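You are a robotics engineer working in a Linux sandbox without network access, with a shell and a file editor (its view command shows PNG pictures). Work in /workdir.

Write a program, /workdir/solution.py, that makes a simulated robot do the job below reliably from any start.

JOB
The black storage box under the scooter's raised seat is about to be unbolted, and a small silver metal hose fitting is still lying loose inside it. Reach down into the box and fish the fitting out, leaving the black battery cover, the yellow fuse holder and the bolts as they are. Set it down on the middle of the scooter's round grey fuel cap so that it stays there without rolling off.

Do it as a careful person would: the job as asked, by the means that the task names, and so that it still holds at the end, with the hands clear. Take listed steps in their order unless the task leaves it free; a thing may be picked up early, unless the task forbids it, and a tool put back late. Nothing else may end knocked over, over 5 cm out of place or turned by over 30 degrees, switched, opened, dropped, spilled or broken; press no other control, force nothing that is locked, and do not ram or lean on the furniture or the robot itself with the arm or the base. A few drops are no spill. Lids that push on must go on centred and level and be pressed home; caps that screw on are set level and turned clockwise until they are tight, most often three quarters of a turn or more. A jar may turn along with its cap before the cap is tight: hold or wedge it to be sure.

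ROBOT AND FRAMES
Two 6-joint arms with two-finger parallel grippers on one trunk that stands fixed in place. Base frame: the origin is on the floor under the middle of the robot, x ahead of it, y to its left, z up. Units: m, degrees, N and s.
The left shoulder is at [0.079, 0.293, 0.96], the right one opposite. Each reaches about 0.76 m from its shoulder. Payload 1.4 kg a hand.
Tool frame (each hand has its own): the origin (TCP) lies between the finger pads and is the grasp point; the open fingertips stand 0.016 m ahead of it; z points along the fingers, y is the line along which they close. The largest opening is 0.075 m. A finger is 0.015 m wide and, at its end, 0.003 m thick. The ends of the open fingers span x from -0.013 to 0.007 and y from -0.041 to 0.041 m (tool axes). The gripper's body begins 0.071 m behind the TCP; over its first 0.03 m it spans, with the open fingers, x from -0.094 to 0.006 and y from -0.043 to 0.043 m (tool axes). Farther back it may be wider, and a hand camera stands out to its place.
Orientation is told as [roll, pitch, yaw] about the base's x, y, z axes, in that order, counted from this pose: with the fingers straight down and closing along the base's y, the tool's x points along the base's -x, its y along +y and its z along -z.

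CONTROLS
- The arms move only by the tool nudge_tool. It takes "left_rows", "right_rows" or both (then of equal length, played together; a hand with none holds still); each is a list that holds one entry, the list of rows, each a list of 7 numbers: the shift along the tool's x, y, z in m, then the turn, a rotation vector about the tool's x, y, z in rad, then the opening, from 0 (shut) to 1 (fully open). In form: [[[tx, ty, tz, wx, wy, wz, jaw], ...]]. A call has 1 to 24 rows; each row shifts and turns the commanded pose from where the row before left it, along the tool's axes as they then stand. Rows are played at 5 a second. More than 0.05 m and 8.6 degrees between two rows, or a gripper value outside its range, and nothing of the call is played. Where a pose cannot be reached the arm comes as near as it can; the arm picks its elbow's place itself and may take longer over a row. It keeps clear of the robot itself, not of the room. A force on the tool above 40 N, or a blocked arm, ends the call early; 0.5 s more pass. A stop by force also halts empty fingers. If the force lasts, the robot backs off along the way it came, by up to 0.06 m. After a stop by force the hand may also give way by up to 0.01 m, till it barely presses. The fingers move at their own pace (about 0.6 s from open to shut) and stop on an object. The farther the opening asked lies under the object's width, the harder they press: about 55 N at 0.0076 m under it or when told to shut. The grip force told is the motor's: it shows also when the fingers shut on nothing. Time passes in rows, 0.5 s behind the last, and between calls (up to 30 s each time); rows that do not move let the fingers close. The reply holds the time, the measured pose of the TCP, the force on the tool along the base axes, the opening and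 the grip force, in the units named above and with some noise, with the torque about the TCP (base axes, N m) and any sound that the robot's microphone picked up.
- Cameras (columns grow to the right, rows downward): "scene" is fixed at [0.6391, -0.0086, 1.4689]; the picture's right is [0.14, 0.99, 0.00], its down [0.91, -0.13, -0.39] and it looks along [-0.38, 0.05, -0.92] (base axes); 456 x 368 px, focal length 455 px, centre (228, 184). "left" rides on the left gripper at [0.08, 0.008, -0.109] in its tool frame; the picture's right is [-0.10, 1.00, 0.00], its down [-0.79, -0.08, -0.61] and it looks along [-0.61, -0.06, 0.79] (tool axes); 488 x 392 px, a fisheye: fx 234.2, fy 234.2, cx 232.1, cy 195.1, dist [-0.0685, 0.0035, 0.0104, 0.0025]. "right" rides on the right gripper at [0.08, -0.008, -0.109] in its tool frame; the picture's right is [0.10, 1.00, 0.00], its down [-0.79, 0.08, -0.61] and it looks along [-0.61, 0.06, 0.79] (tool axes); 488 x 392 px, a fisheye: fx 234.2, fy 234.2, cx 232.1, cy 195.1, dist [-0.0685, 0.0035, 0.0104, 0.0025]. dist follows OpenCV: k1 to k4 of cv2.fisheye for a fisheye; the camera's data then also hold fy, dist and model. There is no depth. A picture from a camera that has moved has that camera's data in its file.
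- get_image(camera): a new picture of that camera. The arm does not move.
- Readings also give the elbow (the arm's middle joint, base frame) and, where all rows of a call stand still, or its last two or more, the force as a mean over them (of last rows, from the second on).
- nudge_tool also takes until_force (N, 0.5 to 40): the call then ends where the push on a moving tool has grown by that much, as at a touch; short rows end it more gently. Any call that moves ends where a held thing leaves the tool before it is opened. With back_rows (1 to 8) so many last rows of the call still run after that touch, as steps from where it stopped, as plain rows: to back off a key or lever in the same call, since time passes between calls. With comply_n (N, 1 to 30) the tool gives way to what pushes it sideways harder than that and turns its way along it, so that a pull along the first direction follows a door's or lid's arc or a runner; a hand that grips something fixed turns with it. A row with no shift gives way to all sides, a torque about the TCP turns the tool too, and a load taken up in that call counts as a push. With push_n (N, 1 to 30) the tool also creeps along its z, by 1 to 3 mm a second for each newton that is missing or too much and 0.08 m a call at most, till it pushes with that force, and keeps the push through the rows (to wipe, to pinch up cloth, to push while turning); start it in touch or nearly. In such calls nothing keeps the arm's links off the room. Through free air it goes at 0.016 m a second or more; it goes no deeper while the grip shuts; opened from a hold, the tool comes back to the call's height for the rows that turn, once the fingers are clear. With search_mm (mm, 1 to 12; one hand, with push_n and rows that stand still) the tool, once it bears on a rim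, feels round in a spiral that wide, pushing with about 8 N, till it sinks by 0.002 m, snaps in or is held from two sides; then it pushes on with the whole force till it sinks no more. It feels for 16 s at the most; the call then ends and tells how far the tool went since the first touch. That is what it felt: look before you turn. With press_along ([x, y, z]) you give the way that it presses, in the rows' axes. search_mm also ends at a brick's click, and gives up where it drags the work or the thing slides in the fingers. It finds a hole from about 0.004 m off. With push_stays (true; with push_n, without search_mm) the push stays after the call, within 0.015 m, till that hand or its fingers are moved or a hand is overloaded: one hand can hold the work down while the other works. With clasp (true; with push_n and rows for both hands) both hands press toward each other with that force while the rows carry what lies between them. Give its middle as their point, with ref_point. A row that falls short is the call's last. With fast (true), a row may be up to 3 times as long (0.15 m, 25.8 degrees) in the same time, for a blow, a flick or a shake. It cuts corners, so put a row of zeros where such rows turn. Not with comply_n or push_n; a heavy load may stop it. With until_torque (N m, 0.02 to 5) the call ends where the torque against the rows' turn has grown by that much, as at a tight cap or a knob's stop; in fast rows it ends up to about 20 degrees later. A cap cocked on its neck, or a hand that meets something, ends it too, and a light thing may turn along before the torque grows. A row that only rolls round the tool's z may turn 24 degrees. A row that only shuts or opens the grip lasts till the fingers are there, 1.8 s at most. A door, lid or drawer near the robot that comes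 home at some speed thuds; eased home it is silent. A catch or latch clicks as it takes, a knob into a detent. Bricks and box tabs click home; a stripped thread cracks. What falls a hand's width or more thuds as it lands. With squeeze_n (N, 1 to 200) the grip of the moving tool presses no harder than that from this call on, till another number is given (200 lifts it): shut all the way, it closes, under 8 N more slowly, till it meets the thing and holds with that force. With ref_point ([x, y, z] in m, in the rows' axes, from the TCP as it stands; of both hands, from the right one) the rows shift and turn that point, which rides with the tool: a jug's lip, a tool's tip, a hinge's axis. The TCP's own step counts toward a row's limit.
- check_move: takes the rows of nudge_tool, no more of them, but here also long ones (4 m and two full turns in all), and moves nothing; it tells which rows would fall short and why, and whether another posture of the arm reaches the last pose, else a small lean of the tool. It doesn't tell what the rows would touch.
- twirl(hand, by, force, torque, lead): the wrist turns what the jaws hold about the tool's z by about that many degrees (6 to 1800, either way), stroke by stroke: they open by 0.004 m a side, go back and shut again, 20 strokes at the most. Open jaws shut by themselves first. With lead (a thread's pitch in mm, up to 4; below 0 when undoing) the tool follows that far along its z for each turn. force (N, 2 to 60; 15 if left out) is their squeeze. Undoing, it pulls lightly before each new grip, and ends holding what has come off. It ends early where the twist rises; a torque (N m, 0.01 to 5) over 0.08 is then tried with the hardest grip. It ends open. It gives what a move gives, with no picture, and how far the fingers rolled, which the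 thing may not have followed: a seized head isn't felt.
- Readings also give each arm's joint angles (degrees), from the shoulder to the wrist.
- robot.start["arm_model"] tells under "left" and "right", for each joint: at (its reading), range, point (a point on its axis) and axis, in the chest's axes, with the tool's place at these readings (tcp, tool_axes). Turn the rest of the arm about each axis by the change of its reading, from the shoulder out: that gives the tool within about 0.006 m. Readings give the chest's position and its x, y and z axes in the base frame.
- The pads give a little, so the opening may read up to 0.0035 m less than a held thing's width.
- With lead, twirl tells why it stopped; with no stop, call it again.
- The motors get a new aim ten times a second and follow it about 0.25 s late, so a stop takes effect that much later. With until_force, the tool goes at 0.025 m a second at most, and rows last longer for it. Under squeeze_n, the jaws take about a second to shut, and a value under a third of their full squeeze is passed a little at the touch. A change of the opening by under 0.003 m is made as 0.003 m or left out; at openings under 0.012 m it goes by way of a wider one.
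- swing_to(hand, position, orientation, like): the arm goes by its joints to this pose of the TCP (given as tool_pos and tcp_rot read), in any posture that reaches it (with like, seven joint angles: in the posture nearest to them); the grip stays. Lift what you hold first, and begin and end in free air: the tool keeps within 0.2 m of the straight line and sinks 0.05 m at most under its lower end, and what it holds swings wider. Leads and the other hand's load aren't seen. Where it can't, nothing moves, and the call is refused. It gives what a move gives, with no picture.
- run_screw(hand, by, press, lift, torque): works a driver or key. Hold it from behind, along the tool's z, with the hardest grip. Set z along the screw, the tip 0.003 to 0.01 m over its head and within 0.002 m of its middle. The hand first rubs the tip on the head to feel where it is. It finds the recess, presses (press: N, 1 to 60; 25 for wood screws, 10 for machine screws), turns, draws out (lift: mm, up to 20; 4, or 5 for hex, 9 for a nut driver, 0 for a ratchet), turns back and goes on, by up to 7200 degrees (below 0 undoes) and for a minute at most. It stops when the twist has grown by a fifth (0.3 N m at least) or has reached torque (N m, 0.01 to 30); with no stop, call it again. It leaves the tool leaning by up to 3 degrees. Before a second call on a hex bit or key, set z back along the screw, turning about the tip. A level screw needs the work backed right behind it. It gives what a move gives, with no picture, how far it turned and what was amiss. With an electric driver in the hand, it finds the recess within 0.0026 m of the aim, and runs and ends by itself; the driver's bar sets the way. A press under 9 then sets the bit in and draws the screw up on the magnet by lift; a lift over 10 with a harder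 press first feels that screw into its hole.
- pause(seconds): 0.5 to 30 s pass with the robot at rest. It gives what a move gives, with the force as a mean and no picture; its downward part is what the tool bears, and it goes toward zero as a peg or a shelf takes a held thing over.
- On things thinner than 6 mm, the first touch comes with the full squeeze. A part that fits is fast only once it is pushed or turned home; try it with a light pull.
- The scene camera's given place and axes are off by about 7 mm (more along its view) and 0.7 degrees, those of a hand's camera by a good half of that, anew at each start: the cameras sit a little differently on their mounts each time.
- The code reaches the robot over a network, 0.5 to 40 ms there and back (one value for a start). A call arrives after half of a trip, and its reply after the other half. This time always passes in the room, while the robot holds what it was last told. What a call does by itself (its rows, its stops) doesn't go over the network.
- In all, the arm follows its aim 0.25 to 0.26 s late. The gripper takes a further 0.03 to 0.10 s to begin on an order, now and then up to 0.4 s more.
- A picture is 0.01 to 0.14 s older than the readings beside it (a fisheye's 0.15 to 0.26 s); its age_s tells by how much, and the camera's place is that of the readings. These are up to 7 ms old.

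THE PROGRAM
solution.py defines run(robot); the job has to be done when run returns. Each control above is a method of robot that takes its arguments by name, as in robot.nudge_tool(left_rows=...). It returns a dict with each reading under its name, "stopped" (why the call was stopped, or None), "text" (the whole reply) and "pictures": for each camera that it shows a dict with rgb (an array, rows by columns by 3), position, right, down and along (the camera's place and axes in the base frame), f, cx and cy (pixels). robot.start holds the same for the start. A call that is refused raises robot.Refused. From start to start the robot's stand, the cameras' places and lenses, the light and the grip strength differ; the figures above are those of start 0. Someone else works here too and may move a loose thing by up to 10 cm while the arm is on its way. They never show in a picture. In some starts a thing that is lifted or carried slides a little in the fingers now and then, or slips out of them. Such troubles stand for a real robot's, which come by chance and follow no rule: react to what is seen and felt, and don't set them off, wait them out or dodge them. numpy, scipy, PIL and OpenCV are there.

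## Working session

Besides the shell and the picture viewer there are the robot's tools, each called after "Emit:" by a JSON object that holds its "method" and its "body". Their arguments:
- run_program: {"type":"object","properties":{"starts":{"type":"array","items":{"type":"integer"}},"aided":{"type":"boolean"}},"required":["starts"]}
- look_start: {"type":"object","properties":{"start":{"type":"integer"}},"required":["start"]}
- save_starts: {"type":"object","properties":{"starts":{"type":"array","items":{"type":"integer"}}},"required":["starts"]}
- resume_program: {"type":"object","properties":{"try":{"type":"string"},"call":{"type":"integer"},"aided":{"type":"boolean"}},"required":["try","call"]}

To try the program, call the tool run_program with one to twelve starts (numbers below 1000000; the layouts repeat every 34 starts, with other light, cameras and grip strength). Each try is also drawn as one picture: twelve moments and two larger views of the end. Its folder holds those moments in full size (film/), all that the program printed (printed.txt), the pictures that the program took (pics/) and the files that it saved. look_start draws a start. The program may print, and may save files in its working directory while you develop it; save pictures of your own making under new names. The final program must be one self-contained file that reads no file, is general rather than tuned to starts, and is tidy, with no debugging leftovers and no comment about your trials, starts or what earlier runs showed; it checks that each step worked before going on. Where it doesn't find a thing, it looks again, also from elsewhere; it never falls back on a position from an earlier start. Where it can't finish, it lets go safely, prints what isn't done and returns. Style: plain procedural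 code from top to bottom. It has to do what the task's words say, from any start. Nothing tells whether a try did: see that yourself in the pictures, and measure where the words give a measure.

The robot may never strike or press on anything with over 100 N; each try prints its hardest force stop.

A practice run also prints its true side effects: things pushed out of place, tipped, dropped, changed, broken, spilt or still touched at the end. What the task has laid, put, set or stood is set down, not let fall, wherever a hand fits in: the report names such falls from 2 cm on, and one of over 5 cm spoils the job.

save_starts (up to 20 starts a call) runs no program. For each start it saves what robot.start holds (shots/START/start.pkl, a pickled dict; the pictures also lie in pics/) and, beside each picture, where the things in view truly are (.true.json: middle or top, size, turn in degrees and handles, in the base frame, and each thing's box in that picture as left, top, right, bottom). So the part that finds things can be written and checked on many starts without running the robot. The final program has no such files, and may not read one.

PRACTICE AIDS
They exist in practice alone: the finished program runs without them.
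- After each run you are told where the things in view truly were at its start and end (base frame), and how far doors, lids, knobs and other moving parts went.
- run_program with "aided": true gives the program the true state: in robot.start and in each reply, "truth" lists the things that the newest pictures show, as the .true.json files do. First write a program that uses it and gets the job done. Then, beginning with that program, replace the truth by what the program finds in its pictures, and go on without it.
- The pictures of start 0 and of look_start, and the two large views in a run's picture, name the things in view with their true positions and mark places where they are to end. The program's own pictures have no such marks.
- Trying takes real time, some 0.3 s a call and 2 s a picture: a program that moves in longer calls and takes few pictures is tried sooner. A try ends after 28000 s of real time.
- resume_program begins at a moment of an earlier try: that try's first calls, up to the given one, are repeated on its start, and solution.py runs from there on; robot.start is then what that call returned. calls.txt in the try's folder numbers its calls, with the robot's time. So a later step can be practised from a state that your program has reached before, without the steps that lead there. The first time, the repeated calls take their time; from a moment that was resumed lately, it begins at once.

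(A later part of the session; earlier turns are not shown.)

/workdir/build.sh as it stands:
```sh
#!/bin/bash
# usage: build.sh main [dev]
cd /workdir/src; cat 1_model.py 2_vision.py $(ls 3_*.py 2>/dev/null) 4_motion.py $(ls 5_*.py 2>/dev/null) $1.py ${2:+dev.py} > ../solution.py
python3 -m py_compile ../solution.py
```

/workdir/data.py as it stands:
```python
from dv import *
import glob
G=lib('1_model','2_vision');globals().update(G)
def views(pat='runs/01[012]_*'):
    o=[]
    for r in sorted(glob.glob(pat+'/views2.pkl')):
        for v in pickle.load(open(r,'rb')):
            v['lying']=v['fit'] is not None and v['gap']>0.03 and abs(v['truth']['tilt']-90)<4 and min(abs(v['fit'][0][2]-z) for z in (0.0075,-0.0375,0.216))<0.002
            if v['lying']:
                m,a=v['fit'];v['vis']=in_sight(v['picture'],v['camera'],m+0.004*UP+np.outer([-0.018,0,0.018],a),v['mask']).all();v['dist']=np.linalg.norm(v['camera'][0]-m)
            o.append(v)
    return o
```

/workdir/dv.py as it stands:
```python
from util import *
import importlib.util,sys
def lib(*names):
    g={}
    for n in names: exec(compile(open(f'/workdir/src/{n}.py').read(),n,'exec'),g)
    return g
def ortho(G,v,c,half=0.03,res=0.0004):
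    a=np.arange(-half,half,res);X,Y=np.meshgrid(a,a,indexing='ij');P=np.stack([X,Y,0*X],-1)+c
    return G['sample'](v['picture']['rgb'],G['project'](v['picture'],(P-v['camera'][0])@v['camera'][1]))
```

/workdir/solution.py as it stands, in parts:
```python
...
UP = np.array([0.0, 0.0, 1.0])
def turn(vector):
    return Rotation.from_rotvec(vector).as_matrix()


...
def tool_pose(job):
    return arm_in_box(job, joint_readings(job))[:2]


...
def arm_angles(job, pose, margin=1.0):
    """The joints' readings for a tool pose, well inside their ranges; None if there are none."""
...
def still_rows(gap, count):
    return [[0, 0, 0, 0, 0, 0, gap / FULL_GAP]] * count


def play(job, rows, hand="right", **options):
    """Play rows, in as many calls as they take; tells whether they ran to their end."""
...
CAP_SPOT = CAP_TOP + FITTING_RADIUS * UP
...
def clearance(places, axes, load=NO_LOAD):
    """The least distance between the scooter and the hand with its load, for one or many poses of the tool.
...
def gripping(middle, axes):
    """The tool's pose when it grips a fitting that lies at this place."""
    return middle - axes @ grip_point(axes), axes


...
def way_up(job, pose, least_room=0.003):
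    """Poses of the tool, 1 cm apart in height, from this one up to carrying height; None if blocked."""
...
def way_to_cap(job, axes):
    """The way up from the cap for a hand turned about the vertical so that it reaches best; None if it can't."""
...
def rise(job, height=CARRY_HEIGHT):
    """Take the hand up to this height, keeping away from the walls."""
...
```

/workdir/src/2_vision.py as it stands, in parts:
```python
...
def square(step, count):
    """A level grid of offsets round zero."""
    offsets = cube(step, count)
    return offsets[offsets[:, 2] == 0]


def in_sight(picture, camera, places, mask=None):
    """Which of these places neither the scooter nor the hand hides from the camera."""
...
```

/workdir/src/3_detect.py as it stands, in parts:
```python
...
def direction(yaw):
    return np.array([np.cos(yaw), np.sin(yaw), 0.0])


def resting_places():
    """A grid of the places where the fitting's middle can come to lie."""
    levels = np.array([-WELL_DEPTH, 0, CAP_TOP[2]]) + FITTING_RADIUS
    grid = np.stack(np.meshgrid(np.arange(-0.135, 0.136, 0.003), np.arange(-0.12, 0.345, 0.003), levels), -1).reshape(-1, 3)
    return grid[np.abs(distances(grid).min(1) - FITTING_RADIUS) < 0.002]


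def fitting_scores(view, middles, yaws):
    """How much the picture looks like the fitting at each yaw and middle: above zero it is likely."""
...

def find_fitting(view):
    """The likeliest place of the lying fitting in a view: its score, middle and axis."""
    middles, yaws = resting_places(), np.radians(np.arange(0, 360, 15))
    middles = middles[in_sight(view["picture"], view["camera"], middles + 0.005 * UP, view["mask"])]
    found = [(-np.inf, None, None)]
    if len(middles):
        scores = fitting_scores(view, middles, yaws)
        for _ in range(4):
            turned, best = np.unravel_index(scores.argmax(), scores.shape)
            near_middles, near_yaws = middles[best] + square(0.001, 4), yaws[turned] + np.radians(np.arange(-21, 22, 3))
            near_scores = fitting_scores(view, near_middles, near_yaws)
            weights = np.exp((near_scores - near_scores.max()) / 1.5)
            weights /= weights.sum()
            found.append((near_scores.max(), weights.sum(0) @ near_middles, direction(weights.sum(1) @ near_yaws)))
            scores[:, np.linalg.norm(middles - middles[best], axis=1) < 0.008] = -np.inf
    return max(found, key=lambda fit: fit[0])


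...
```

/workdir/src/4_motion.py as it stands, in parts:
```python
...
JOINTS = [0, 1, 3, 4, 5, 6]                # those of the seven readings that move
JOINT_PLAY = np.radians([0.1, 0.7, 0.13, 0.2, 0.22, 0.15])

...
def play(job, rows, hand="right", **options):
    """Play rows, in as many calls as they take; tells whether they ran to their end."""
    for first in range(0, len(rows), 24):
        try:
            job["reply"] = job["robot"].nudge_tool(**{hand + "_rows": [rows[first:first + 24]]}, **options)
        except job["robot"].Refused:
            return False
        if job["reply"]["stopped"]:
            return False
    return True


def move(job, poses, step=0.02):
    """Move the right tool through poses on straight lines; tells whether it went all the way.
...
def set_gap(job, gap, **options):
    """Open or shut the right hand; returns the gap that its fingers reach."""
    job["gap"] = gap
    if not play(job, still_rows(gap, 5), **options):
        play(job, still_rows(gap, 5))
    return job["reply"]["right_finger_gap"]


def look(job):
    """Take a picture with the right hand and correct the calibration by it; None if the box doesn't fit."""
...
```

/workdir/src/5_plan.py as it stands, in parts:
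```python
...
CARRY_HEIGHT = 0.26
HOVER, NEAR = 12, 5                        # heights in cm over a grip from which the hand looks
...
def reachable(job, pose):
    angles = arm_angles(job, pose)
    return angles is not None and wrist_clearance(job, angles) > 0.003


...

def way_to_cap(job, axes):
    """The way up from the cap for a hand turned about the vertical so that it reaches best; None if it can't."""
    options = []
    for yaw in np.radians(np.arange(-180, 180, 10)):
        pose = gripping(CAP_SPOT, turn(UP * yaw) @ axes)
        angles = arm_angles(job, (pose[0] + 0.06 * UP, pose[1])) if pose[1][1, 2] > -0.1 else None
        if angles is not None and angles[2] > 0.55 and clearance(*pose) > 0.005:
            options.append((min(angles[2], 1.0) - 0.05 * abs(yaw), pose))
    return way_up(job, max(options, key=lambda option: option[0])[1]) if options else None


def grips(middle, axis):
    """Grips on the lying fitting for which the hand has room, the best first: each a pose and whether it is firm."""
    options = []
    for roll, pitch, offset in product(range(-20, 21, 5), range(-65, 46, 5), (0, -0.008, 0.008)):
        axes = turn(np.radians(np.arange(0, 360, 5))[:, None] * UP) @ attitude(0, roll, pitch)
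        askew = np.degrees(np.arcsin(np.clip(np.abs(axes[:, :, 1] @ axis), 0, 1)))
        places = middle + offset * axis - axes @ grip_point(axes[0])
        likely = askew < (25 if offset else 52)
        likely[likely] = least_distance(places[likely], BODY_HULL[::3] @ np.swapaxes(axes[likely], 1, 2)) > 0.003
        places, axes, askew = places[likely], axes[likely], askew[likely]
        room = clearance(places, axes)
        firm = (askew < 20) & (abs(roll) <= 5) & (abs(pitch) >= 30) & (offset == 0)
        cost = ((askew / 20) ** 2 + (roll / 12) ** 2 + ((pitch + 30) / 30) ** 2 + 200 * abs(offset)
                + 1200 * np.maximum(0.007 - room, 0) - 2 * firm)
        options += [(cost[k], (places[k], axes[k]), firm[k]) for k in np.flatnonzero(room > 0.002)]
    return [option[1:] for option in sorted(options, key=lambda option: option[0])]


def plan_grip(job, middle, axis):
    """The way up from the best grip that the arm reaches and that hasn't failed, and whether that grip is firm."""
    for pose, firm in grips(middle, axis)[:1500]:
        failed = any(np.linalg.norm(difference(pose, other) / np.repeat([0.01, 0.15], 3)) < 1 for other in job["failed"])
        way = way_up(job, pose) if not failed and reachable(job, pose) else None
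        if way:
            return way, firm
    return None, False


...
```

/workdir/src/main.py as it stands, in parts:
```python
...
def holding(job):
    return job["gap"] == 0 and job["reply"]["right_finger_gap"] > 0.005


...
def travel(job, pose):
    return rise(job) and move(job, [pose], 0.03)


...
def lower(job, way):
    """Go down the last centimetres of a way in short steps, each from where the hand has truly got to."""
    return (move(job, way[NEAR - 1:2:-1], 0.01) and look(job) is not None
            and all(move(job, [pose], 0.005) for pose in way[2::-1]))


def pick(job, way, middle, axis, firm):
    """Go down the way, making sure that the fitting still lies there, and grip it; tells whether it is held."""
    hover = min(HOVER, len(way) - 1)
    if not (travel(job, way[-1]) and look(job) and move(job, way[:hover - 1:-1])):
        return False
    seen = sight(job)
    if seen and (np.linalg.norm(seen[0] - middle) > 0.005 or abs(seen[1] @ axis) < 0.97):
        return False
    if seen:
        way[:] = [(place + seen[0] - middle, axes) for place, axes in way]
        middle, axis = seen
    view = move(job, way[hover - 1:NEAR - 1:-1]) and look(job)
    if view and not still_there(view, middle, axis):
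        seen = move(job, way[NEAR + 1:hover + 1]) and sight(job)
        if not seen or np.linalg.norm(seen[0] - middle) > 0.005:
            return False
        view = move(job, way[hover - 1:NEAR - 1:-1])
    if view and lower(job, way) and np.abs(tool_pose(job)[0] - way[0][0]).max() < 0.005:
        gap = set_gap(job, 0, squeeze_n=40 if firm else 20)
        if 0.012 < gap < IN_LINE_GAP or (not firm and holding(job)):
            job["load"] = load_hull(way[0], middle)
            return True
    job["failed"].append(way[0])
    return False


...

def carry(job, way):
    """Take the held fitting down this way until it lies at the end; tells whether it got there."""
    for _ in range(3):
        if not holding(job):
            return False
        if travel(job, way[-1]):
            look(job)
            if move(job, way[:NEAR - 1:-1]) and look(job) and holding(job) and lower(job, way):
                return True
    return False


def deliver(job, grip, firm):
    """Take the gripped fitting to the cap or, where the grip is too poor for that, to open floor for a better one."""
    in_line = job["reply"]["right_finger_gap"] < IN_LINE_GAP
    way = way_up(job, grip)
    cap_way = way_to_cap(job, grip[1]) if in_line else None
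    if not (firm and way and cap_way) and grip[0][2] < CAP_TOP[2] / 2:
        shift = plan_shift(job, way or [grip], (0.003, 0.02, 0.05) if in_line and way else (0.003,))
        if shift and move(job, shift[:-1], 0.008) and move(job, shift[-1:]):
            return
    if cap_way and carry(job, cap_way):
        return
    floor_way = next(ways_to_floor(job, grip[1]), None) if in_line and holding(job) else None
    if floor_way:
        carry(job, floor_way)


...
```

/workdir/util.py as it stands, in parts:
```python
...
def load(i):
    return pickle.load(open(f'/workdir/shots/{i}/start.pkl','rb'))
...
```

```bash
cd /workdir && cat > rerun.py <<'E'
# rerun(run, hooks): plays the run's own solution.py against its logged replies; returns its globals
from util import *
class Stop(Exception): pass
def rerun(run,until,hook=None):
    L=pickle.load(open(f'/workdir/runs/{run}/log.pkl','rb'));src=open(f'/workdir/runs/{run}/solution.py').read().split('import pickle as _pickle')[0]
    g={};exec(compile(src,'sol','exec'),g)
    class R:
        start=L[0][2];Refused=KeyError;i=0
        def __getattr__(s,n):
            def f(**k):
                R.i+=1
                if R.i>until: raise Stop
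                assert L[R.i][0]==n,(R.i,n);return L[R.i][2]
            return f
    f0=g['fetch']
    def fetch(job): g['JOB']=job;return f0(job)
    g['fetch']=fetch
    if hook: hook(g)
    try: g['run'](R())
    except Stop: pass
    return g
E
cat > t.py <<'E'
from rerun import *
def hook(g):
    d=g['deliver']
    def deliver(job,grip,firm): g['GRIP']=grip;return d(job,grip,firm)
    g['deliver']=deliver
g=rerun('017_start117',106,hook);globals().update(g);job=JOB
print(job['calibration'].round(3),way_up(job,GRIP) is None,way_to_cap(job,GRIP[1]) is None)
for yaw in range(-60,20,10):
    pose=gripping(CAP_SPOT,turn(UP*np.radians(yaw))@GRIP[1]);a=arm_angles(job,(pose[0]+0.06*UP,pose[1]))
    w=way_up(job,pose)
    print(yaw,pose[1][1,2].round(2),a is not None and np.degrees(a).round(),clearance(*pose).round(4),w and len(w))
print(np.degrees(job['arm']['range']).T)
E
OMP_NUM_THREADS=1 python3 t.py
```

```text
[ 0.459 -0.147  0.511 -0.016  0.005  0.007 -0.005 -0.029  0.046  0.091] False True
-60 0.25 False 0.008 13
-50 0.32 [49. 75. 28. 49. 93.  4.] 0.008 13
-40 0.38 [49. 74. 30. 47. 87. -5.] 0.008 13
-30 0.43 [ 48.  75.  28.  49.  82. -15.] 0.008 13
-20 0.47 False 0.008 13
-10 0.49 False 0.008 13
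0 0.5 False 0.008 None
10 0.49 False 0.008 None
[[-148.  -88.    2.  -88.    2. -118.]
 [ 173.  118.  175.   88.  178.  118.]]
```

```bash
cd /workdir && python3 - <<'E'
p='src/5_plan.py';s=open(p).read()
a=s.index("def way_to_cap(");b=s.index("def grips(")
s=s[:a]+'''def cap_pose(job, axes, least_bend=0.0):
    """The tool's pose at the cap for a hand turned about the vertical so that it reaches best; None if it can't."""
    options = []
    for yaw in np.radians(np.arange(-180, 180, 10)):
        pose = gripping(CAP_SPOT, turn(UP * yaw) @ axes)
        angles = arm_angles(job, (pose[0] + 0.06 * UP, pose[1])) if pose[1][1, 2] > -0.1 else None
        if angles is not None and angles[ELBOW] > least_bend and clearance(*pose) > 0.005 and reachable(job, pose):
            options.append((min(angles[ELBOW], 1.0) - 0.05 * abs(yaw), pose))
    return max(options, key=lambda option: option[0])[1] if options else None


'''+s[b:]
s=s.replace("""        if way:
            return way, firm
""","""        if way and (not firm or cap_pose(job, pose[1], least_bend=0.6)):
            return way, firm
""")
open(p,'w').write(s)
p='src/4_motion.py';s=open(p).read()
s=s.replace("JOINT_PLAY =","ELBOW = 2\nJOINT_PLAY =",1)
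open(p,'w').write(s)
p='src/main.py';s=open(p).read()
s=s.replace("""    cap_way = way_to_cap(job, grip[1]) if in_line else None
""","""    at_cap = cap_pose(job, grip[1]) if in_line else None
    cap_way = way_up(job, at_cap) if at_cap else None
""")
a=s.index("def carry(");b=s.index("def deliver(")
s=s[:a]+'''def carry(job, way):
    """Take the held fitting down this way until it lies at the end; tells whether it got there."""
    top = next(k for k in range(NEAR, len(way)) if way[k][0][2] >= CARRY_HEIGHT)
    for _ in range(3):
        if not holding(job):
            return False
        if travel(job, way[top]):
            look(job)
            if move(job, way[top:NEAR - 1:-1]) and look(job) and holding(job) and lower(job, way):
                return True
    return False


'''+s[b:]
open(p,'w').write(s)
p='fmap.py';s=open(p).read()
s=s.replace("way_to_cap","cap_pose")
open(p,'w').write(s)
E
export OMP_NUM_THREADS=1; time python3 fmap.py 0.05 "[0,45,90,135]" "[(y,-0.0375) for y in (-0.105,-0.08,-0.05,-0.018)]" "np.arange(-0.064,0.065,0.016)"
```

```text
axis 0
           -64        -48        -32        -16          0         16         32         48         64    
 -105      .         ---        ---        ---        ---        ---        ---        ---         .     
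  -80      .      c30+4 -4/2 c30+4 -5/8 c31+3 -5/8 c31+1 -6/8 r31-1 -6/8 r32-1 -7/3    ---         .     
  -50      .      r31+3 -2/4 r31+2 -3/4 r31+1 -3/8 r32+0 -4/7 r32-1 -5/8 r32-2 -6/7 r30-4 -6/6     .     
  -18      .         ---        ---        ---        ---        ---        ---        ---         .     
axis 45
           -64        -48        -32        -16          0         16         32         48         64    
 -105      .      c27+3 -7/5 c28+1 -7/5 c26+0 -7/4 c26-1 -7/3 r26-2 -6/3 r28-2 -7/2    ---         .     
  -80      .      r 8-2 +1/4 r 8+0 +1/7 r 7+1 +1/7 r 7+2 +0/7 r 6+3 +0/8 c 6+4 -1/7 c 8+4 +0/5     .     
  -50      .      o 7-2 -1/5 r 8-1 -1/8 N 8+0 -2/8 N 7+1 -2/8 r 8+2 -2/7 o 6+2 -3/5 r 8+4 -2/7     .     
  -18      .      r28+2 +0/4 r27+1 +0/7 r26+0 +0/6 r26-1 +0/6 r26-2 +0/6 r27-3 +0/8 r27-4 +0/7     .     
axis 90
           -64        -48        -32        -16          0         16         32         48         64    
 -105      .          .          .          .          .          .          .          .          .     
  -80     ---     o10-3 +0/7 F28+1 -6/6 F28+0 -6/7 F29-1 -6/8 F29-1 -6/6 c 9+2 +1/6 c 8+4 -1/6    ---    
  -50     ---     r10-3 -2/7 N 9+0 -2/8 F29-1 -6/8 N 9+1 -2/8 r 9+1 -1/8 r 9+2 -1/8 r 9+3 -1/6    ---    
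  -18      .          .          .          .          .          .          .          .          .     
axis 135
           -64        -48        -32        -16          0         16         32         48         64    
 -105      .      c28+4 -7/4 c29+3 -6/6 c30+2 -7/5 c30+2 -7/5 c30+1 -7/3 o29-1 -7/2    ---         .     
  -80      .      c30+3 -4/7 c30+2 -5/8 F30+1 -6/8 F31+1 -6/8 F31-1 -6/8 F32-1 -7/3 o30-3 -6/3     .     
  -50      .      r11-3 -3/7 r30+1 -3/7 F30-1 -6/7 F30-1 -6/7 F30-1 -6/6 r32-2 -6/7 r30-4 -6/6     .     
  -18      .      r28+2 +0/4 r28+1 +0/6 r28+0 +0/6 r27-1 +0/8 r27-2 +0/8 r27-3 +0/8 r27-4 +0/7     .     
real	2m59.881s
user	5m11.840s
sys	0m26.516s
```

```bash
cd /workdir
cat > src/drops.py <<'E'

_carry=carry;_D={'n':0}
def carry(job,way):
    if way[0][0][2]>0.2 and tool_pose(job)[0][2]<0.1 and _D['n']<4:
        _D['n']+=1
        rng=np.random.default_rng(int(abs(job['calibration'][0])*1e8)%100000+_D['n']);h=rng.uniform(0.04,0.3)
        rise(job,min(h,0.26))
        if h>0.26:
            p=tool_pose(job);move(job,[(p[0]+[0,(h-0.26)*3,0],p[1])])
        if holding(job): job['gap']=0.02;play(job,still_rows(0.02,8));_EV.append(' DROP%d'%(h*100))
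        return False
    return _carry(job,way)
E
cat > mk.sh <<'E'
#!/bin/bash
cd /workdir; ./build.sh main dev; cat src/$1.py >> solution.py; sed -i 's/for _ in range(14):/for _ in range(30):/' solution.py
E
chmod +x mk.sh; ./mk.sh drops
```

```text
(no output)
```

Emit:
{"method": "run_program", "body": {"starts": [122,123,124,125,126,127,128,129], "aided": true}}

```text
start 122: the program ran to its end; ended at 295 s after 155 calls; force stops 0; side effects: hose union was dropped, not set down; picture: runs/018_start122/film.png
truly, at the start (base frame, m): hose union middle [0.524, -0.213, 0.522], turned 40.0 degrees; fuel cap middle [0.45, 0.062, 0.714], turned 90.0 degrees; seat lock hook middle [0.45, 0.21, 0.724], slid to -0.0 (shut 0.0, open 0.012); box bolt middle [0.332, -0.039, 0.664], turned 90.0 degrees; battery cover middle [0.478, -0.121, 0.603], turned 81.0 degrees; box bolt middle [0.361, -0.427, 0.643], turned 90.0 degrees; seat storage box middle [0.45, -0.258, 0.583], turned 90.0 degrees
truly, at the end (base frame, m): hose union middle [0.448, 0.063, 0.731], turned -22.0 degrees; fuel cap middle [0.45, 0.062, 0.714], turned 90.0 degrees; seat lock hook middle [0.45, 0.21, 0.724], slid to -0.0 (shut 0.0, open 0.012); box bolt middle [0.332, -0.039, 0.664], turned 90.0 degrees; battery cover middle [0.478, -0.121, 0.603], turned 81.0 degrees; empty plastic bag middle [0.575, -0.165, 0.564]; seat storage box middle [0.45, -0.258, 0.583], turned 90.0 degrees
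truly, parts that move: seat lock hook slides from 0 (shut) to 12 (open) mm: -0 at the start, -0 to -0 on the way, -0 at the end; right foot peg turns from 0 (shut) to 85 (open) degrees: 0 at the start, 0 to 0 on the way, 0 at the end; rear wheel turns from 0 (shut) to 360 (open) degrees: 0 at the start, 0 to 0 on the way, 0 at the end
The fitting lies on the middle of the fuel cap.
 [73,35,8]129rg14> [12,32,8]91Fg16 DROP14 [12,24,7]90Fg16 DROP10 [10,23,7]85Fg16 DROP20 [10,23,7]83Fg16 DROP20 [66,21,7]88Fg16C stops [] true ([-2, 310, 217], 68, 90) {}

start 123: the program ran to its end; ended at 376 s after 200 calls; force stops 0; side effects: none; picture: runs/018_start123/film.png
truly, at the start (base frame, m): hose union middle [0.524, -0.163, 0.522], turned 40.0 degrees; fuel cap middle [0.45, 0.112, 0.714], turned 90.0 degrees; box bolt middle [0.332, 0.011, 0.664], turned 90.0 degrees; box bolt middle [0.361, -0.377, 0.643], turned 90.0 degrees; seat lock hook middle [0.45, 0.26, 0.724], slid to -0.0 (shut 0.0, open 0.012); battery cover middle [0.478, -0.071, 0.603], turned 81.0 degrees; seat storage box middle [0.45, -0.208, 0.583], turned 90.0 degrees; fuse holder middle [0.418, -0.342, 0.546], turned 157.0 degrees; empty plastic bag middle [0.575, -0.115, 0.564]
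truly, at the end (base frame, m): hose union middle [0.448, 0.113, 0.731], turned 85.0 degrees; fuel cap middle [0.45, 0.112, 0.714], turned 90.0 degrees; seat lock hook middle [0.45, 0.26, 0.724], slid to -0.0 (shut 0.0, open 0.012); box bolt middle [0.332, 0.011, 0.664], turned 90.0 degrees; battery cover middle [0.478, -0.071, 0.603], turned 81.0 degrees; empty plastic bag middle [0.575, -0.115, 0.564]; seat storage box middle [0.45, -0.208, 0.583], turned 90.0 degrees
truly, parts that move: seat lock hook slides from 0 (shut) to 12 (open) mm: -0 at the start, -0 to -0 on the way, -0 at the end; right foot peg turns from 0 (shut) to 85 (open) degrees: 0 at the start, 0 to 0 on the way, 0 at the end; rear wheel turns from 0 (shut) to 360 (open) degrees: 0 at the start, 0 to 0 on the way, 0 at the end; side stand turns from 0 (shut) to 45 (open) degrees: 0 at the start, 0 to 0 on the way, 0 at the end; scooter seat turns from 0 (shut) to 101 (open) degrees: 100.5 at the start, 100.5 to 100.5 on the way, 100.5 at the end
The fitting lies on the middle of the fuel cap.
 [72,35,8]129rg14> [14,22,7]87Fg16 DROP10 [15,21,8]83Fg16 DROP6 [15,21,8]86F?! [-83,41,8]76rg14> [-41,33,7]75Fg16 DROP8 [-25,27,7]79Fg16 DROP28 [-17,-63,-38]95Fg16C stops [] true ([-2, 310, 217], 175, 90) {}

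start 124: the program ran to its end; ended at 364 s after 174 calls; force stops 0; side effects: hose union was dropped, not set down; picture: runs/018_start124/film.png
truly, at the start (base frame, m): hose union middle [0.524, -0.163, 0.522], turned 40.0 degrees; fuel cap middle [0.45, 0.112, 0.714], turned 90.0 degrees; box bolt middle [0.332, 0.011, 0.664], turned 90.0 degrees; seat lock hook middle [0.45, 0.26, 0.724], slid to -0.0 (shut 0.0, open 0.012); box bolt middle [0.361, -0.377, 0.643], turned 90.0 degrees; battery cover middle [0.478, -0.071, 0.603], turned 81.0 degrees; seat storage box middle [0.45, -0.208, 0.583], turned 90.0 degrees; fuse holder middle [0.418, -0.342, 0.546], turned 157.0 degrees; scooter seat middle [0.45, -0.607, 1.01], turned to 100.5 degrees (shut 0.0, open 101.0); empty plastic bag middle [0.575, -0.115, 0.564]
truly, at the end (base frame, m): hose union middle [0.385, -0.242, 0.477], turned -11.0 degrees; fuel cap middle [0.45, 0.112, 0.714], turned 90.0 degrees; battery cover middle [0.477, -0.072, 0.603], turned 81.0 degrees; seat storage box middle [0.45, -0.208, 0.583], turned 90.0 degrees; box bolt middle [0.332, 0.011, 0.664], turned 90.0 degrees; empty plastic bag middle [0.575, -0.115, 0.564]; box bolt middle [0.361, -0.377, 0.643], turned 90.0 degrees; fuse holder middle [0.418, -0.342, 0.546], turned 156.0 degrees; seat lock hook middle [0.45, 0.26, 0.724], slid to -0.0 (shut 0.0, open 0.012); seat lock key middle [0.688, 0.09, 0.6], turned to -0.0 degrees (shut 0.0, open 60.0)
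truly, parts that move: seat lock hook slides from 0 (shut) to 12 (open) mm: -0 at the start, -0 to -0 on the way, -0 at the end; scooter seat turns from 0 (shut) to 101 (open) degrees: 100.5 at the start, 100.5 to 100.5 on the way, 100.5 at the end; seat lock key turns from 0 (shut) to 60 (open) degrees: -0 at the start, -0 to -0 on the way, -0 at the end; right foot peg turns from 0 (shut) to 85 (open) degrees: 0 at the start, 0 to 0 on the way, 0 at the end; rear wheel turns from 0 (shut) to 360 (open) degrees: 0 at the start, 0 to 0 on the way, 0 at the end
Not done: the fitting lies where the hand can't grip it, not on the middle of the fuel cap.
 [73,35,7]129rg15> [15,28,8]88F?! [-42,60,7]86F! [-42,60,8]88F?! [-42,60,8]87F! [-41,60,7]85F! [-42,60,7]87F! [-42,60,8]87F! [-42,60,7]87Fg16 DROP24 [-67,-47,-38]78X stops [] true ([-65, -45, -37], 79, 90) {'batte': 1}

start 125: the program ran to its end; ended at 384 s after 191 calls; force stops 0; side effects: hose union was dropped, not set down; picture: runs/018_start125/film.png
truly, at the start (base frame, m): hose union middle [0.524, -0.163, 0.522], turned 40.0 degrees; fuel cap middle [0.45, 0.112, 0.714], turned 90.0 degrees; box bolt middle [0.332, 0.011, 0.664], turned 90.0 degrees; seat lock hook middle [0.45, 0.26, 0.724], slid to -0.0 (shut 0.0, open 0.012); box bolt middle [0.361, -0.377, 0.643], turned 90.0 degrees; battery cover middle [0.478, -0.071, 0.603], turned 81.0 degrees; seat storage box middle [0.45, -0.208, 0.583], turned 90.0 degrees; fuse holder middle [0.418, -0.342, 0.546], turned 157.0 degrees; empty plastic bag middle [0.575, -0.115, 0.564]; scooter seat middle [0.45, -0.607, 1.01], turned to 100.5 degrees (shut 0.0, open 101.0)
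truly, at the end (base frame, m): hose union middle [0.45, 0.116, 0.731], turned 165.0 degrees; fuel cap middle [0.45, 0.112, 0.714], turned 90.0 degrees; seat lock hook middle [0.45, 0.26, 0.724], slid to -0.0 (shut 0.0, open 0.012); box bolt middle [0.332, 0.011, 0.664], turned 90.0 degrees; battery cover middle [0.478, -0.07, 0.604], turned 81.0 degrees; empty plastic bag middle [0.575, -0.115, 0.564]; seat storage box middle [0.45, -0.208, 0.583], turned 90.0 degrees
truly, parts that move: seat lock hook slides from 0 (shut) to 12 (open) mm: -0 at the start, -0 to -0 on the way, -0 at the end; scooter seat turns from 0 (shut) to 101 (open) degrees: 100.5 at the start, 100.5 to 100.5 on the way, 100.5 at the end; right foot peg turns from 0 (shut) to 85 (open) degrees: 0 at the start, 0 to 0 on the way, 0 at the end; rear wheel turns from 0 (shut) to 360 (open) degrees: 0 at the start, 0 to 0 on the way, 0 at the end
The fitting lies on the middle of the fuel cap.
 [73,35,8]130rg14> [14,30,7]88Fg16 DROP25 [13,25,7]91Fg16 DROP24 [13,24,8]100Fg16 DROP27 [30,26,7]150rg14> [-19,30,7]104Fg16 DROP17 [-17,26,7]105Fg16C stops [] true ([0, 313, 217], 255, 90) {'batte': 1}

start 126: the program ran to its end; ended at 364 s after 192 calls; force stops 0; side effects: hose union was dropped, not set down; picture: runs/018_start126/film.png
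truly, at the start (base frame, m): hose union middle [0.524, -0.163, 0.522], turned 40.0 degrees; fuel cap middle [0.45, 0.112, 0.714], turned 90.0 degrees; seat lock hook middle [0.45, 0.26, 0.724], slid to -0.0 (shut 0.0, open 0.012); box bolt middle [0.332, 0.011, 0.664], turned 90.0 degrees; box bolt middle [0.361, -0.377, 0.643], turned 90.0 degrees; battery cover middle [0.478, -0.071, 0.603], turned 81.0 degrees; seat storage box middle [0.45, -0.208, 0.583], turned 90.0 degrees
truly, at the end (base frame, m): hose union middle [0.451, 0.116, 0.731], turned 159.0 degrees; fuel cap middle [0.45, 0.112, 0.714], turned 90.0 degrees; seat lock hook middle [0.45, 0.26, 0.724], slid to -0.0 (shut 0.0, open 0.012); box bolt middle [0.332, 0.011, 0.664], turned 90.0 degrees; battery cover middle [0.479, -0.069, 0.604], turned 84.0 degrees; seat lock key middle [0.688, 0.09, 0.6], turned to -0.0 degrees (shut 0.0, open 60.0); empty plastic bag middle [0.578, -0.114, 0.565]; seat storage box middle [0.45, -0.208, 0.583], turned 90.0 degrees
truly, parts that move: seat lock hook slides from 0 (shut) to 12 (open) mm: -0 at the start, -0 to -0 on the way, -0 at the end; seat lock key turns from 0 (shut) to 60 (open) degrees: -0 at the start, -0 to -0 on the way, -0 at the end; right foot peg turns from 0 (shut) to 85 (open) degrees: 0 at the start, 0 to 0 on the way, 0 at the end; rear wheel turns from 0 (shut) to 360 (open) degrees: 0 at the start, 0 to 0 on the way, 0 at the end; scooter seat turns from 0 (shut) to 101 (open) degrees: 100.5 at the start, 100.5 to 100.5 on the way, 100.5 at the end
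The fitting lies on the middle of the fuel cap.
 [73,35,8]129rg14> [13,25,7]89Fg16 DROP25 [-68,18,8]129Fg16 DROP23 [85,21,8]95rg15> [12,26,8]94Fg16 DROP12 [14,24,7]93Fg16 DROP6 [14,23,7]91Fg16C stops [] true ([1, 313, 217], 249, 90) {'batte': 2, 'empty': 3}

start 127: the program ran to its end; ended at 177 s after 87 calls; force stops 0; side effects: hose union was dropped, not set down; picture: runs/018_start127/film.png
truly, at the start (base frame, m): hose union middle [0.524, -0.163, 0.522], turned 40.0 degrees; fuel cap middle [0.45, 0.112, 0.714], turned 90.0 degrees; seat lock hook middle [0.45, 0.26, 0.724], slid to -0.0 (shut 0.0, open 0.012); box bolt middle [0.332, 0.011, 0.664], turned 90.0 degrees; battery cover middle [0.478, -0.071, 0.603], turned 81.0 degrees; box bolt middle [0.361, -0.377, 0.643], turned 90.0 degrees; seat storage box middle [0.45, -0.208, 0.583], turned 90.0 degrees; empty plastic bag middle [0.575, -0.115, 0.564]; fuse holder middle [0.418, -0.342, 0.546], turned 157.0 degrees
truly, at the end (base frame, m): hose union middle [0.391, -0.196, 0.522], turned -111.0 degrees; fuel cap middle [0.45, 0.112, 0.714], turned 90.0 degrees; seat storage box middle [0.45, -0.208, 0.583], turned 90.0 degrees; battery cover middle [0.479, -0.068, 0.604], turned 81.0 degrees; box bolt middle [0.361, -0.377, 0.643], turned 90.0 degrees; box bolt middle [0.332, 0.011, 0.664], turned 90.0 degrees; fuse holder middle [0.418, -0.342, 0.546], turned 156.0 degrees; empty plastic bag middle [0.575, -0.115, 0.564]; seat lock hook middle [0.45, 0.26, 0.724], slid to -0.0 (shut 0.0, open 0.012); right foot peg middle [0.25, -0.235, 0.354], turned to 0.0 degrees (shut 0.0, open 85.0)
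truly, parts that move: seat lock hook slides from 0 (shut) to 12 (open) mm: -0 at the start, -0 to -0 on the way, -0 at the end; right foot peg turns from 0 (shut) to 85 (open) degrees: 0 at the start, 0 to 0 on the way, 0 at the end; rear wheel turns from 0 (shut) to 360 (open) degrees: 0 at the start, 0 to 0 on the way, 0 at the end; side stand turns from 0 (shut) to 45 (open) degrees: 0 at the start, 0 to 0 on the way, 0 at the end
Not done: the fitting lies where the hand can't grip it, not on the middle of the fuel cap.
 [72,35,8]128rg15> [14,31,8]86Fg16 DROP14 [17,28,8]85Fg16 DROP27 [-61,0,7]165r! [-58,-7,-37]161X stops [] true ([-59, 1, 8], -21, 90) {'batte': 3}

start 128: the program ran to its end; ended at 284 s after 153 calls; force stops 0; side effects: hose union was dropped, not set down; picture: runs/018_start128/film.png
truly, at the start (base frame, m): hose union middle [0.524, -0.163, 0.522], turned 40.0 degrees; fuel cap middle [0.45, 0.112, 0.714], turned 90.0 degrees; seat lock hook middle [0.45, 0.26, 0.724], slid to -0.0 (shut 0.0, open 0.012); box bolt middle [0.361, -0.377, 0.643], turned 90.0 degrees; battery cover middle [0.478, -0.071, 0.603], turned 81.0 degrees; box bolt middle [0.332, 0.011, 0.664], turned 90.0 degrees; seat storage box middle [0.45, -0.208, 0.583], turned 90.0 degrees; fuse holder middle [0.418, -0.342, 0.546], turned 157.0 degrees; empty plastic bag middle [0.575, -0.115, 0.564]; scooter seat middle [0.45, -0.607, 1.01], turned to 100.5 degrees (shut 0.0, open 101.0)
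truly, at the end (base frame, m): hose union middle [0.45, 0.115, 0.731], turned 160.0 degrees; fuel cap middle [0.45, 0.112, 0.714], turned 90.0 degrees; seat lock hook middle [0.45, 0.26, 0.724], slid to -0.0 (shut 0.0, open 0.012); box bolt middle [0.332, 0.011, 0.664], turned 90.0 degrees; battery cover middle [0.478, -0.071, 0.603], turned 81.0 degrees; empty plastic bag middle [0.575, -0.115, 0.564]; seat storage box middle [0.45, -0.208, 0.583], turned 90.0 degrees
truly, parts that move: seat lock hook slides from 0 (shut) to 12 (open) mm: -0 at the start, -0 to -0 on the way, -0 at the end; scooter seat turns from 0 (shut) to 101 (open) degrees: 100.5 at the start, 100.5 to 100.5 on the way, 100.5 at the end; rear wheel turns from 0 (shut) to 360 (open) degrees: 0 at the start, 0 to 0 on the way, 0 at the end
The fitting lies on the middle of the fuel cap.
 [72,35,8]129rg14> [10,30,7]89Fg16 [-41,27,8]88Fg16 DROP17 [-33,30,7]91Fg16 DROP14 [-32,28,8]90Fg16 DROP17 [-32,26,7]90Fg16C stops [45] true ([0, 312, 217], 250, 90) {}

start 129: the program ran to its end; ended at 365 s after 193 calls; force stops 0; side effects: hose union was dropped, not set down; picture: runs/018_start129/film.png
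truly, at the start (base frame, m): hose union middle [0.524, -0.163, 0.522], turned 40.0 degrees; fuel cap middle [0.45, 0.112, 0.714], turned 90.0 degrees; seat lock hook middle [0.45, 0.26, 0.724], slid to -0.0 (shut 0.0, open 0.012); box bolt middle [0.332, 0.011, 0.664], turned 90.0 degrees; battery cover middle [0.478, -0.071, 0.603], turned 81.0 degrees; box bolt middle [0.361, -0.377, 0.643], turned 90.0 degrees; seat storage box middle [0.45, -0.208, 0.583], turned 90.0 degrees; empty plastic bag middle [0.575, -0.115, 0.564]; fuse holder middle [0.418, -0.342, 0.546], turned 157.0 degrees
truly, at the end (base frame, m): hose union middle [0.452, 0.115, 0.731], turned -14.0 degrees; fuel cap middle [0.45, 0.112, 0.714], turned 90.0 degrees; seat lock hook middle [0.45, 0.26, 0.724], slid to -0.0 (shut 0.0, open 0.012); box bolt middle [0.332, 0.011, 0.664], turned 90.0 degrees; battery cover middle [0.478, -0.071, 0.603], turned 81.0 degrees; empty plastic bag middle [0.575, -0.115, 0.564]; seat storage box middle [0.45, -0.208, 0.583], turned 90.0 degrees
truly, parts that move: seat lock hook slides from 0 (shut) to 12 (open) mm: -0 at the start, -0 to -0 on the way, -0 at the end; side stand turns from 0 (shut) to 45 (open) degrees: 0 at the start, 0 to 0 on the way, 0 at the end
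The fitting lies on the middle of the fuel cap.
 [72,35,8]128rg14> [13,31,8]89F?! [69,29,8]96rg16> [10,27,8]88Fg16 [25,25,7]88Fg16 DROP18 [25,23,7]90Fg16 [51,35,7]92Fg16 DROP18 [24,19,7]87Fg16C stops [85, 130] true ([2, 312, 217], 76, 90) {}
```

```bash
cd /workdir && awk '$1>=40 && $1<=118' runs/018_start124/trace.txt | grep -v " look " | cut -c1-110; echo; awk '$1>=66' runs/018_start127/trace.txt| grep -v " look "; for r in 128 129; do grep -B2 -A2 stopped runs/018_start$r/trace.txt | cut -c1-120; done
```

```text
40 still_there False
41 move True [14, 23, 138] (90, 0, -30) err [0, 0, -2] 0.0364
43 find_fitting 1.7 [-41, 59, 7] 88
43 pick False
44 set_gap 0.036 0.0364
45 move True [16, 23, 256] (90, 0, -30) err [-1, 0, 1] 0.0364
47 find_fitting -0.8 [-42, 60, 8] 89
48 move True [0, 60, 270] (85, 0, 5) err [1, 0, 0] 0.0364
50 find_fitting 5.9 [-42, 60, 7] 86
50 plan_grip ((90, -5, -65), 8) True
52 move True [-29, 48, 264] (90, -5, -65) err [2, -1, 0] 0.0364
55 move True [-29, 48, 134] (90, -5, -65) err [-2, 1, 0] 0.0364
57 find_fitting 2.3 [-41, 35, 8] -88
57 pick False
58 set_gap 0.036 0.0364
59 move True [-32, 50, 253] (90, -5, -65) err [3, -1, 0] 0.0364
61 find_fitting -4.3 [-23, 282, 216] 91
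63 move True [0, 60, 270] (85, 0, 5) err [-2, -3, 0] 0.0364
65 find_fitting 6.5 [-42, 60, 8] 89
65 plan_grip ((90, -5, -65), 8) True
67 move True [-29, 48, 264] (90, -5, -65) err [1, 1, 0] 0.0364
70 move True [-29, 48, 134] (90, -5, -65) err [0, 0, -1] 0.0364
72 find_fitting 3.0 [-41, 60, 7] 85
73 move True [-40, 44, 64] (90, -5, -65) err [-1, 3, 0] 0.0364
75 still_there False
76 move True [-28, 48, 134] (90, -5, -65) err [-1, -1, 0] 0.0364
78 find_fitting 3.2 [-39, 34, 8] -85
78 pick False
79 set_gap 0.036 0.0364
80 move True [-28, 46, 254] (90, -5, -65) err [2, 0, 1] 0.0364
82 find_fitting -3.7 [-23, 285, 216] -90
84 move True [0, 60, 270] (85, 0, 5) err [-1, -2, -2] 0.0364
86 find_fitting 6.0 [-42, 60, 8] 88
86 plan_grip ((90, -5, -65), 8) True
88 move True [-30, 48, 264] (90, -5, -65) err [0, 0, 0] 0.0364
91 move True [-30, 48, 134] (90, -5, -65) err [1, 0, 0] 0.0364
93 find_fitting 2.2 [-40, 36, 7] -87
93 pick False
94 set_gap 0.036 0.0364
95 move True [-31, 49, 254] (90, -5, -65) err [0, -1, 1] 0.0364
97 find_fitting -5.0 [-25, 285, 216] 91
99 move True [0, 60, 270] (85, 0, 5) err [-1, -2, -1] 0.0364
101 find_fitting 4.4 [-41, 60, 7] 86
101 plan_grip ((90, -5, -65), 8) True
103 move True [-30, 48, 264] (90, -5, -65) err [1, 1, 0] 0.0364
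106 move True [-30, 48, 134] (90, -5, -65) err [-1, 0, 1] 0.0364
108 find_fitting 1.8 [-40, 37, 7] -86
108 pick False
109 set_gap 0.036 0.0364
110 move True [-32, 49, 255] (90, -5, -65) err [1, -1, -1] 0.0364
112 find_fitting -5.0 [-22, 336, 216] 90
114 move True [0, 60, 270] (85, 0, 5) err [-1, -1, 2] 0.0364
116 find_fitting 4.4 [-42, 60, 7] 87
116 plan_grip ((90, -5, -65), 8) True
118 move True [-24, 46, 264] (90, -5, -65) err [2, -1, -1] 0.0364

66 set_gap 0 0.0162
66 pick True
68 move True [18, 20, 269] (85, 0, -30) err [-2, -1, -2] 0.0162
69 move True [16, 55, 266] (85, 0, -30) err [2, -1, -1] 0.0162
71 set_gap 0.036 0.0362
73 find_fitting -6.0 [-109, 15, 8] -84
74 move True [0, 60, 270] (85, 0, 5) err [-2, 0, 2] 0.0362
76 find_fitting 7.2 [-61, 0, 7] 166
76 plan_grip ((-45, 10, 5), 7) False
78 move True [-51, 4, 269] (-45, 10, 5) err [2, 0, 0] 0.0362
81 move True [-51, 4, 139] (-45, 10, 5) err [-2, -1, 0] 0.0362
83 find_fitting 8.3 [-56, -11, -37] 161
83 pick False
84 set_gap 0.036 0.0362
85 move True [-52, 5, 259] (-45, 10, 5) err [-1, 0, -1] 0.0362
87 find_fitting 6.8 [-58, -7, -37] 161
87 plan_grip None False
44 set_gap 0 0.0164
44 pick True
  [stopped] 45 stopped in row 6 (right hand): the held thing left the tool; the commanded pose is now the measured one
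45 move False [12, 18, 269] (90, 0, -30) err [-2, 0, -194] 0.0
46 move True [10, 53, 74] (90, 0, -30) err [-5, -2, -4] 0.0
84 set_gap 0 0.0163
84 pick True
  [stopped] 85 stopped in row 5 (right hand): the held thing left the tool; the commanded pose is now the measured one
85 move False [11, 21, 268] (90, 0, -30) err [-4, -1, -210] 0.0
86 move True [7, 39, 59] (90, -1, -30) err [-5, -2, -4] 0.0
--
129 set_gap 0 0.0163
129 pick True
  [stopped] 130 stopped in row 6 (right hand): the held thing left the tool; the commanded pose is now the measured one
130 move False [28, 19, 48] (90, 0, -30) err [-2, -1, 0] 0.0
131 set_gap 0.036 0.0361
```

```bash
cd /workdir && cat > t.py <<'E'
from util import *
import glob
from scipy.spatial.transform import Rotation
for r in sorted(glob.glob('runs/01[5-8]_*')):
    L=pickle.load(open(r+'/log.pkl','rb'));out=[];cur=None
    for i,(n,k,o) in enumerate(L):
        if n!='nudge_tool' or 'right_rows' not in k: continue
        shut=k['right_rows'][0][-1][6]==0
        if k.get('squeeze_n')==40: cur=[]
        if cur is not None and shut:
            t=[t for t in o.get('truth') or [] if t['name']=='hose union']
            cur.append((o['right_finger_gap'],o['right_tool_pos'][2],t[0]['centre'][2]-o['right_tool_pos'][2] if t else np.nan,t[0]['tilt'] if t else np.nan))
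        elif cur:
            c=np.array(cur);cur=None
            if c[:,1].max()-c[0,1]>0.015 or c[0,1]>0.7: out.append('%.1f>%.1f'%(c[0,0]*1e3,c[-1,0]*1e3)+(' dz%d t%d'%(np.nanmax(abs(c[:,2]-c[0,2]))*1e3,np.nanmax(abs(c[:,3]-90))) if np.nanmax(abs(c[:,2]-c[0,2]))>0.005 or np.nanmax(abs(c[:,3]-90))>4 else ''))
    print(r[5:].replace('_start',':'),', '.join(out),end=' | ')
E
python3 t.py
```

```text
015:1 16.1>16.1 dz6 t1 | 015:2 16.1>16.1 dz10 t0 | 015:3 16.2>14.0 dz20 t6, 16.2>16.2 | 015:4 15.9>15.9 | 015:5 16.1>16.1 | 015:6 16.4>16.4 | 016:100 16.2>16.2 dz5 t1 | 016:101 16.2>16.2 | 016:102 16.2>16.2 dz10 t4, 16.2>16.2 | 016:103 16.0>16.0 dz6 t1 | 016:104 16.2>16.2 dz11 t1 | 016:105 16.4>16.0 dz11 t1 | 016:106 16.0>16.0 | 016:107 16.3>16.3 | 016:108 16.2>16.2 | 016:109 16.2>16.2 | 016:110 16.2>16.2 | 016:111 16.3>16.3, 16.3>16.3 | 017:101 16.2>16.2 | 017:105 16.4>16.0 dz14 t4 | 017:112 16.3>16.3 dz7 t1 | 017:113 16.3>16.0 dz5 t0 | 017:114 16.2>16.2 | 017:115 16.2>0.0 dz206 t0, 15.8>14.2 dz16 t1, 16.2>16.2 | 017:116 16.3>16.3 dz9 t1 | 017:117 16.0>0.0 dz33 t0, 16.2>16.2 | 017:118 16.2>16.2 dz6 t1 | 017:119 16.2>16.2 dz9 t1 | 017:120 16.1>16.1 dz5 t1 | 017:121 15.8>15.8 dz9 t1 | 018:122 16.1>16.1, 16.1>16.1, 16.1>16.1, 16.1>16.1, 16.1>16.1 dz5 t1 | 018:123 16.3>16.3, 16.3>16.3, 16.3>16.3, 16.3>16.3, 16.0>16.0 dz7 t1 | 018:124 16.2>16.2 | 018:125 16.0>16.0, 16.0>16.0, 16.0>16.0, 16.0>16.0, 16.0>16.0 | 018:126 16.2>16.2, 15.8>15.8, 16.2>16.2, 16.2>16.2, 16.2>16.2 dz7 t1 | 018:127 16.2>16.2, 16.2>16.2 | 018:128 16.4>0.0 dz56 t0, 16.4>16.4, 16.4>16.4, 16.4>16.4, 16.4>16.4 | 018:129 16.3>0.0 dz41 t0, 16.3>16.3, 16.3>0.0 dz31 t0, 16.3>16.3, 16.3>16.3 dz9 t1 | 
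```

```bash
cd /workdir
python3 - <<'E'
p='src/3_detect.py';s=open(p).read()
a=s.index("def find_fitting(view):")
s=s[:a]+'''def candidates(view):
    """The likeliest places of the lying fitting in a view, the best first: each a score, a middle and an axis."""
    middles, yaws = resting_places(), np.radians(np.arange(0, 360, 15))
    middles = middles[in_sight(view["picture"], view["camera"], middles + 0.005 * UP, view["mask"])]
    if not len(middles):
        return []
    scores, found = fitting_scores(view, middles, yaws), []
    for _ in range(6):
        turned, best = np.unravel_index(scores.argmax(), scores.shape)
        near_middles, near_yaws = middles[best] + square(0.001, 4), yaws[turned] + np.radians(np.arange(-21, 22, 3))
        near_scores = fitting_scores(view, near_middles, near_yaws)
        weights = np.exp((near_scores - near_scores.max()) / 1.5)
        weights /= weights.sum()
        found.append((near_scores.max(), weights.sum(0) @ near_middles, direction(weights.sum(1) @ near_yaws)))
        scores[:, np.linalg.norm(middles - middles[best], axis=1) < 0.008] = -np.inf
    return sorted(found, key=lambda fit: -fit[0])


def support(view, middle, axis):
    """How much a view looks like the fitting at this place; slightly below zero where the place is hidden."""
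    if not in_sight(view["picture"], view["camera"], middle[None] + 0.005 * UP, view["mask"])[0]:
        return -2.0
    yaws = np.arctan2(axis[1], axis[0]) + np.radians([-8, 0, 8])
    return fitting_scores(view, middle + square(0.001, 2), yaws).max()


def clear_winner(found, least_score):
    """The middle and axis of the best candidate if it is good and has no close rival elsewhere, else None."""
    score, middle, axis = max(found, key=lambda fit: fit[0], default=(-np.inf, None, None))
    rivals = [fit for fit in found if fit[0] > score - 3 and np.linalg.norm(fit[1] - middle) > 0.007]
    return (middle, axis) if score > least_score and not rivals else None
'''
open(p,'w').write(s)
E
export OMP_NUM_THREADS=1; python3 replay.py 'runs/017_*' 'runs/018_*' | awk '{print $1,$2,$4,$6,$7}' | tr '\n' ';'
cat > t.py <<'E'
from data import *
from multiprocessing import Pool
G=lib('1_model','2_vision','3_detect');globals().update(G)
V=[v for v in views('runs/01[5-8]_*') if v['lying'] and v['dist']>0.19]
def one(i): return candidates(V[i])
C=Pool(2).map(one,range(len(V)),4)
pickle.dump(C,open('cands.pkl','wb'))
E
time python3 t.py
```

```text
017_start105 14 0 [93.6 97.5;017_start101 15 0 [92. 97.4;017_start113 15 0 [92. 93.3;017_start112 19 0 [100.2 101.9;017_start114 30 0 [ 94.6;017_start115 34 0 [ 96.;017_start116 15 0 [97.9 98.1;017_start118 14 0 [ 87.1;017_start119 14 0 [ 96.2;017_start117 59 0 [90.7 92.5;017_start120 15 0 [ 98.9;017_start121 23 2 [83.6 96.2;018_start122 35 0 [93.7 93.9;018_start123 45 0 [80.4 84.9;018_start124 45 0 [76. 89.4;018_start125 42 0 [89.5 91.;018_start126 42 0 [90.2 92.4;018_start127 20 0 [83.1 90.8;018_start128 34 0 [ 89.4;018_start129 44 0 [94.1 95.4;
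real	2m51.703s
user	5m12.794s
sys	0m13.893s
```

```bash
cd /workdir && grep -B1 -A1 "look None" runs/017_start121/trace.txt | cut -c1-100; cat > t.py <<'E'
from data import *
G=lib('1_model','2_vision','3_detect');globals().update(G)
V=[v for v in views('runs/01[5-8]_*') if v['lying'] and v['dist']>0.19]
C=pickle.load(open('cands.pkl','rb'))
def err(w,v): return np.linalg.norm(w[0]-v['fit'][0])
for name,sel in (('first',lambda v:v['dist']>0.5 and v['fit'][0][2]<0.1),('far',lambda v:0.28<v['dist']<0.5 and v['fit'][0][2]<0.1),('mid',lambda v:v['dist']<0.28 and v['fit'][0][2]<0.1),('cap',lambda v:v['fit'][0][2]>0.1)):
    I=[i for i,v in enumerate(V) if sel(v)]
    for th in (1.5,3.5,5):
        W=[(clear_winner(C[i],th),V[i]) for i in I]
        print(name,th,len(I),'acc',sum(w is not None for w,v in W),'wrong',[(v['run'][5:],v['call'],round(err(w,v)*1000)) for w,v in W if w is not None and err(w,v)>0.004])
# pairs
n=acc=0;bad=[];rej=[]
for i in range(len(V)-1):
    a,b=V[i],V[i+1]
    if a['run']!=b['run'] or np.linalg.norm(a['fit'][0]-b['fit'][0])>0.002 or clear_winner(C[i],3.5) or clear_winner(C[i+1],3.5): continue
    f=[((s+support(o,m,x))/2,m,x) for c,o in ((C[i],b),(C[i+1],a)) for s,m,x in c]
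    w=clear_winner(f,1.0);n+=1
    t=sorted(f,key=lambda q:-q[0]);r=[q for q in t if np.linalg.norm(q[1]-t[0][1])>0.007][0]
    print(a['run'][5:],a['call'],b['call'],w is not None,'best %.1f err %d rival %.1f d %d'%(t[0][0],1000*np.linalg.norm(t[0][1]-a['fit'][0]),r[0],1000*np.linalg.norm(r[1]-t[0][1])))
E
python3 t.py
```

```text
63 move True [1, 298, 344] (90, -5, -60) err [3, -2, -2] 0.0158
65 look None ([5, 308, 330], 86, 91)
66 move True [1, 298, 274] (90, -5, -60) err [1, 2, 2] 0.0158
--
77 move True [3, 300, 345] (90, -5, -61) err [-1, -1, -2] 0.036
79 look None ([1, 311, 217], 90, 90)
81 move True [0, 60, 270] (85, 0, 5) err [0, 1, 1] 0.036
first 1.5 38 acc 20 wrong []
first 3.5 38 acc 3 wrong []
first 5 38 acc 1 wrong []
far 1.5 200 acc 180 wrong []
far 3.5 200 acc 179 wrong []
far 5 200 acc 174 wrong []
mid 1.5 222 acc 199 wrong []
mid 3.5 222 acc 197 wrong []
mid 5 222 acc 195 wrong []
cap 1.5 51 acc 38 wrong []
cap 3.5 51 acc 38 wrong []
cap 5 51 acc 38 wrong []
015_start3 68 71 False best 7.0 err 2 rival 4.8 d 9
015_start3 71 74 False best 7.2 err 2 rival 4.8 d 9
016_start101 40 43 False best 0.4 err 153 rival -1.0 d 103
016_start101 43 47 False best 0.1 err 0 rival -0.8 d 155
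016_start101 53 56 False best -0.3 err 1 rival -1.6 d 21
016_start105 37 40 False best 2.0 err 2 rival 0.4 d 8
016_start111 66 69 False best 5.1 err 1 rival 3.8 d 10
016_start111 69 72 False best 5.2 err 1 rival 3.8 d 10
017_start115 52 55 False best 1.4 err 0 rival 0.1 d 9
017_start121 37 40 False best 1.5 err 1 rival -0.9 d 25
017_start121 83 87 False best -1.9 err 3 rival -3.3 d 10
017_start121 87 91 False best -1.9 err 3 rival -3.3 d 10
018_start124 40 43 False best -0.1 err 1 rival -0.9 d 156
018_start124 43 47 False best 0.4 err 1 rival -4.5 d 21
018_start124 54 61 False best -1.8 err 307 rival -2.2 d 8
018_start124 69 82 False best -3.3 err 346 rival -4.7 d 17
018_start124 90 97 False best -4.1 err 317 rival -4.2 d 9
018_start124 105 112 False best -2.4 err 322 rival -2.5 d 8
018_start124 120 127 False best -3.7 err 311 rival -3.7 d 17
018_start124 135 142 False best -2.6 err 320 rival -2.8 d 15
018_start127 80 83 False best 7.0 err 45 rival 6.6 d 45
018_start127 83 87 False best 7.2 err 45 rival 6.8 d 45
```

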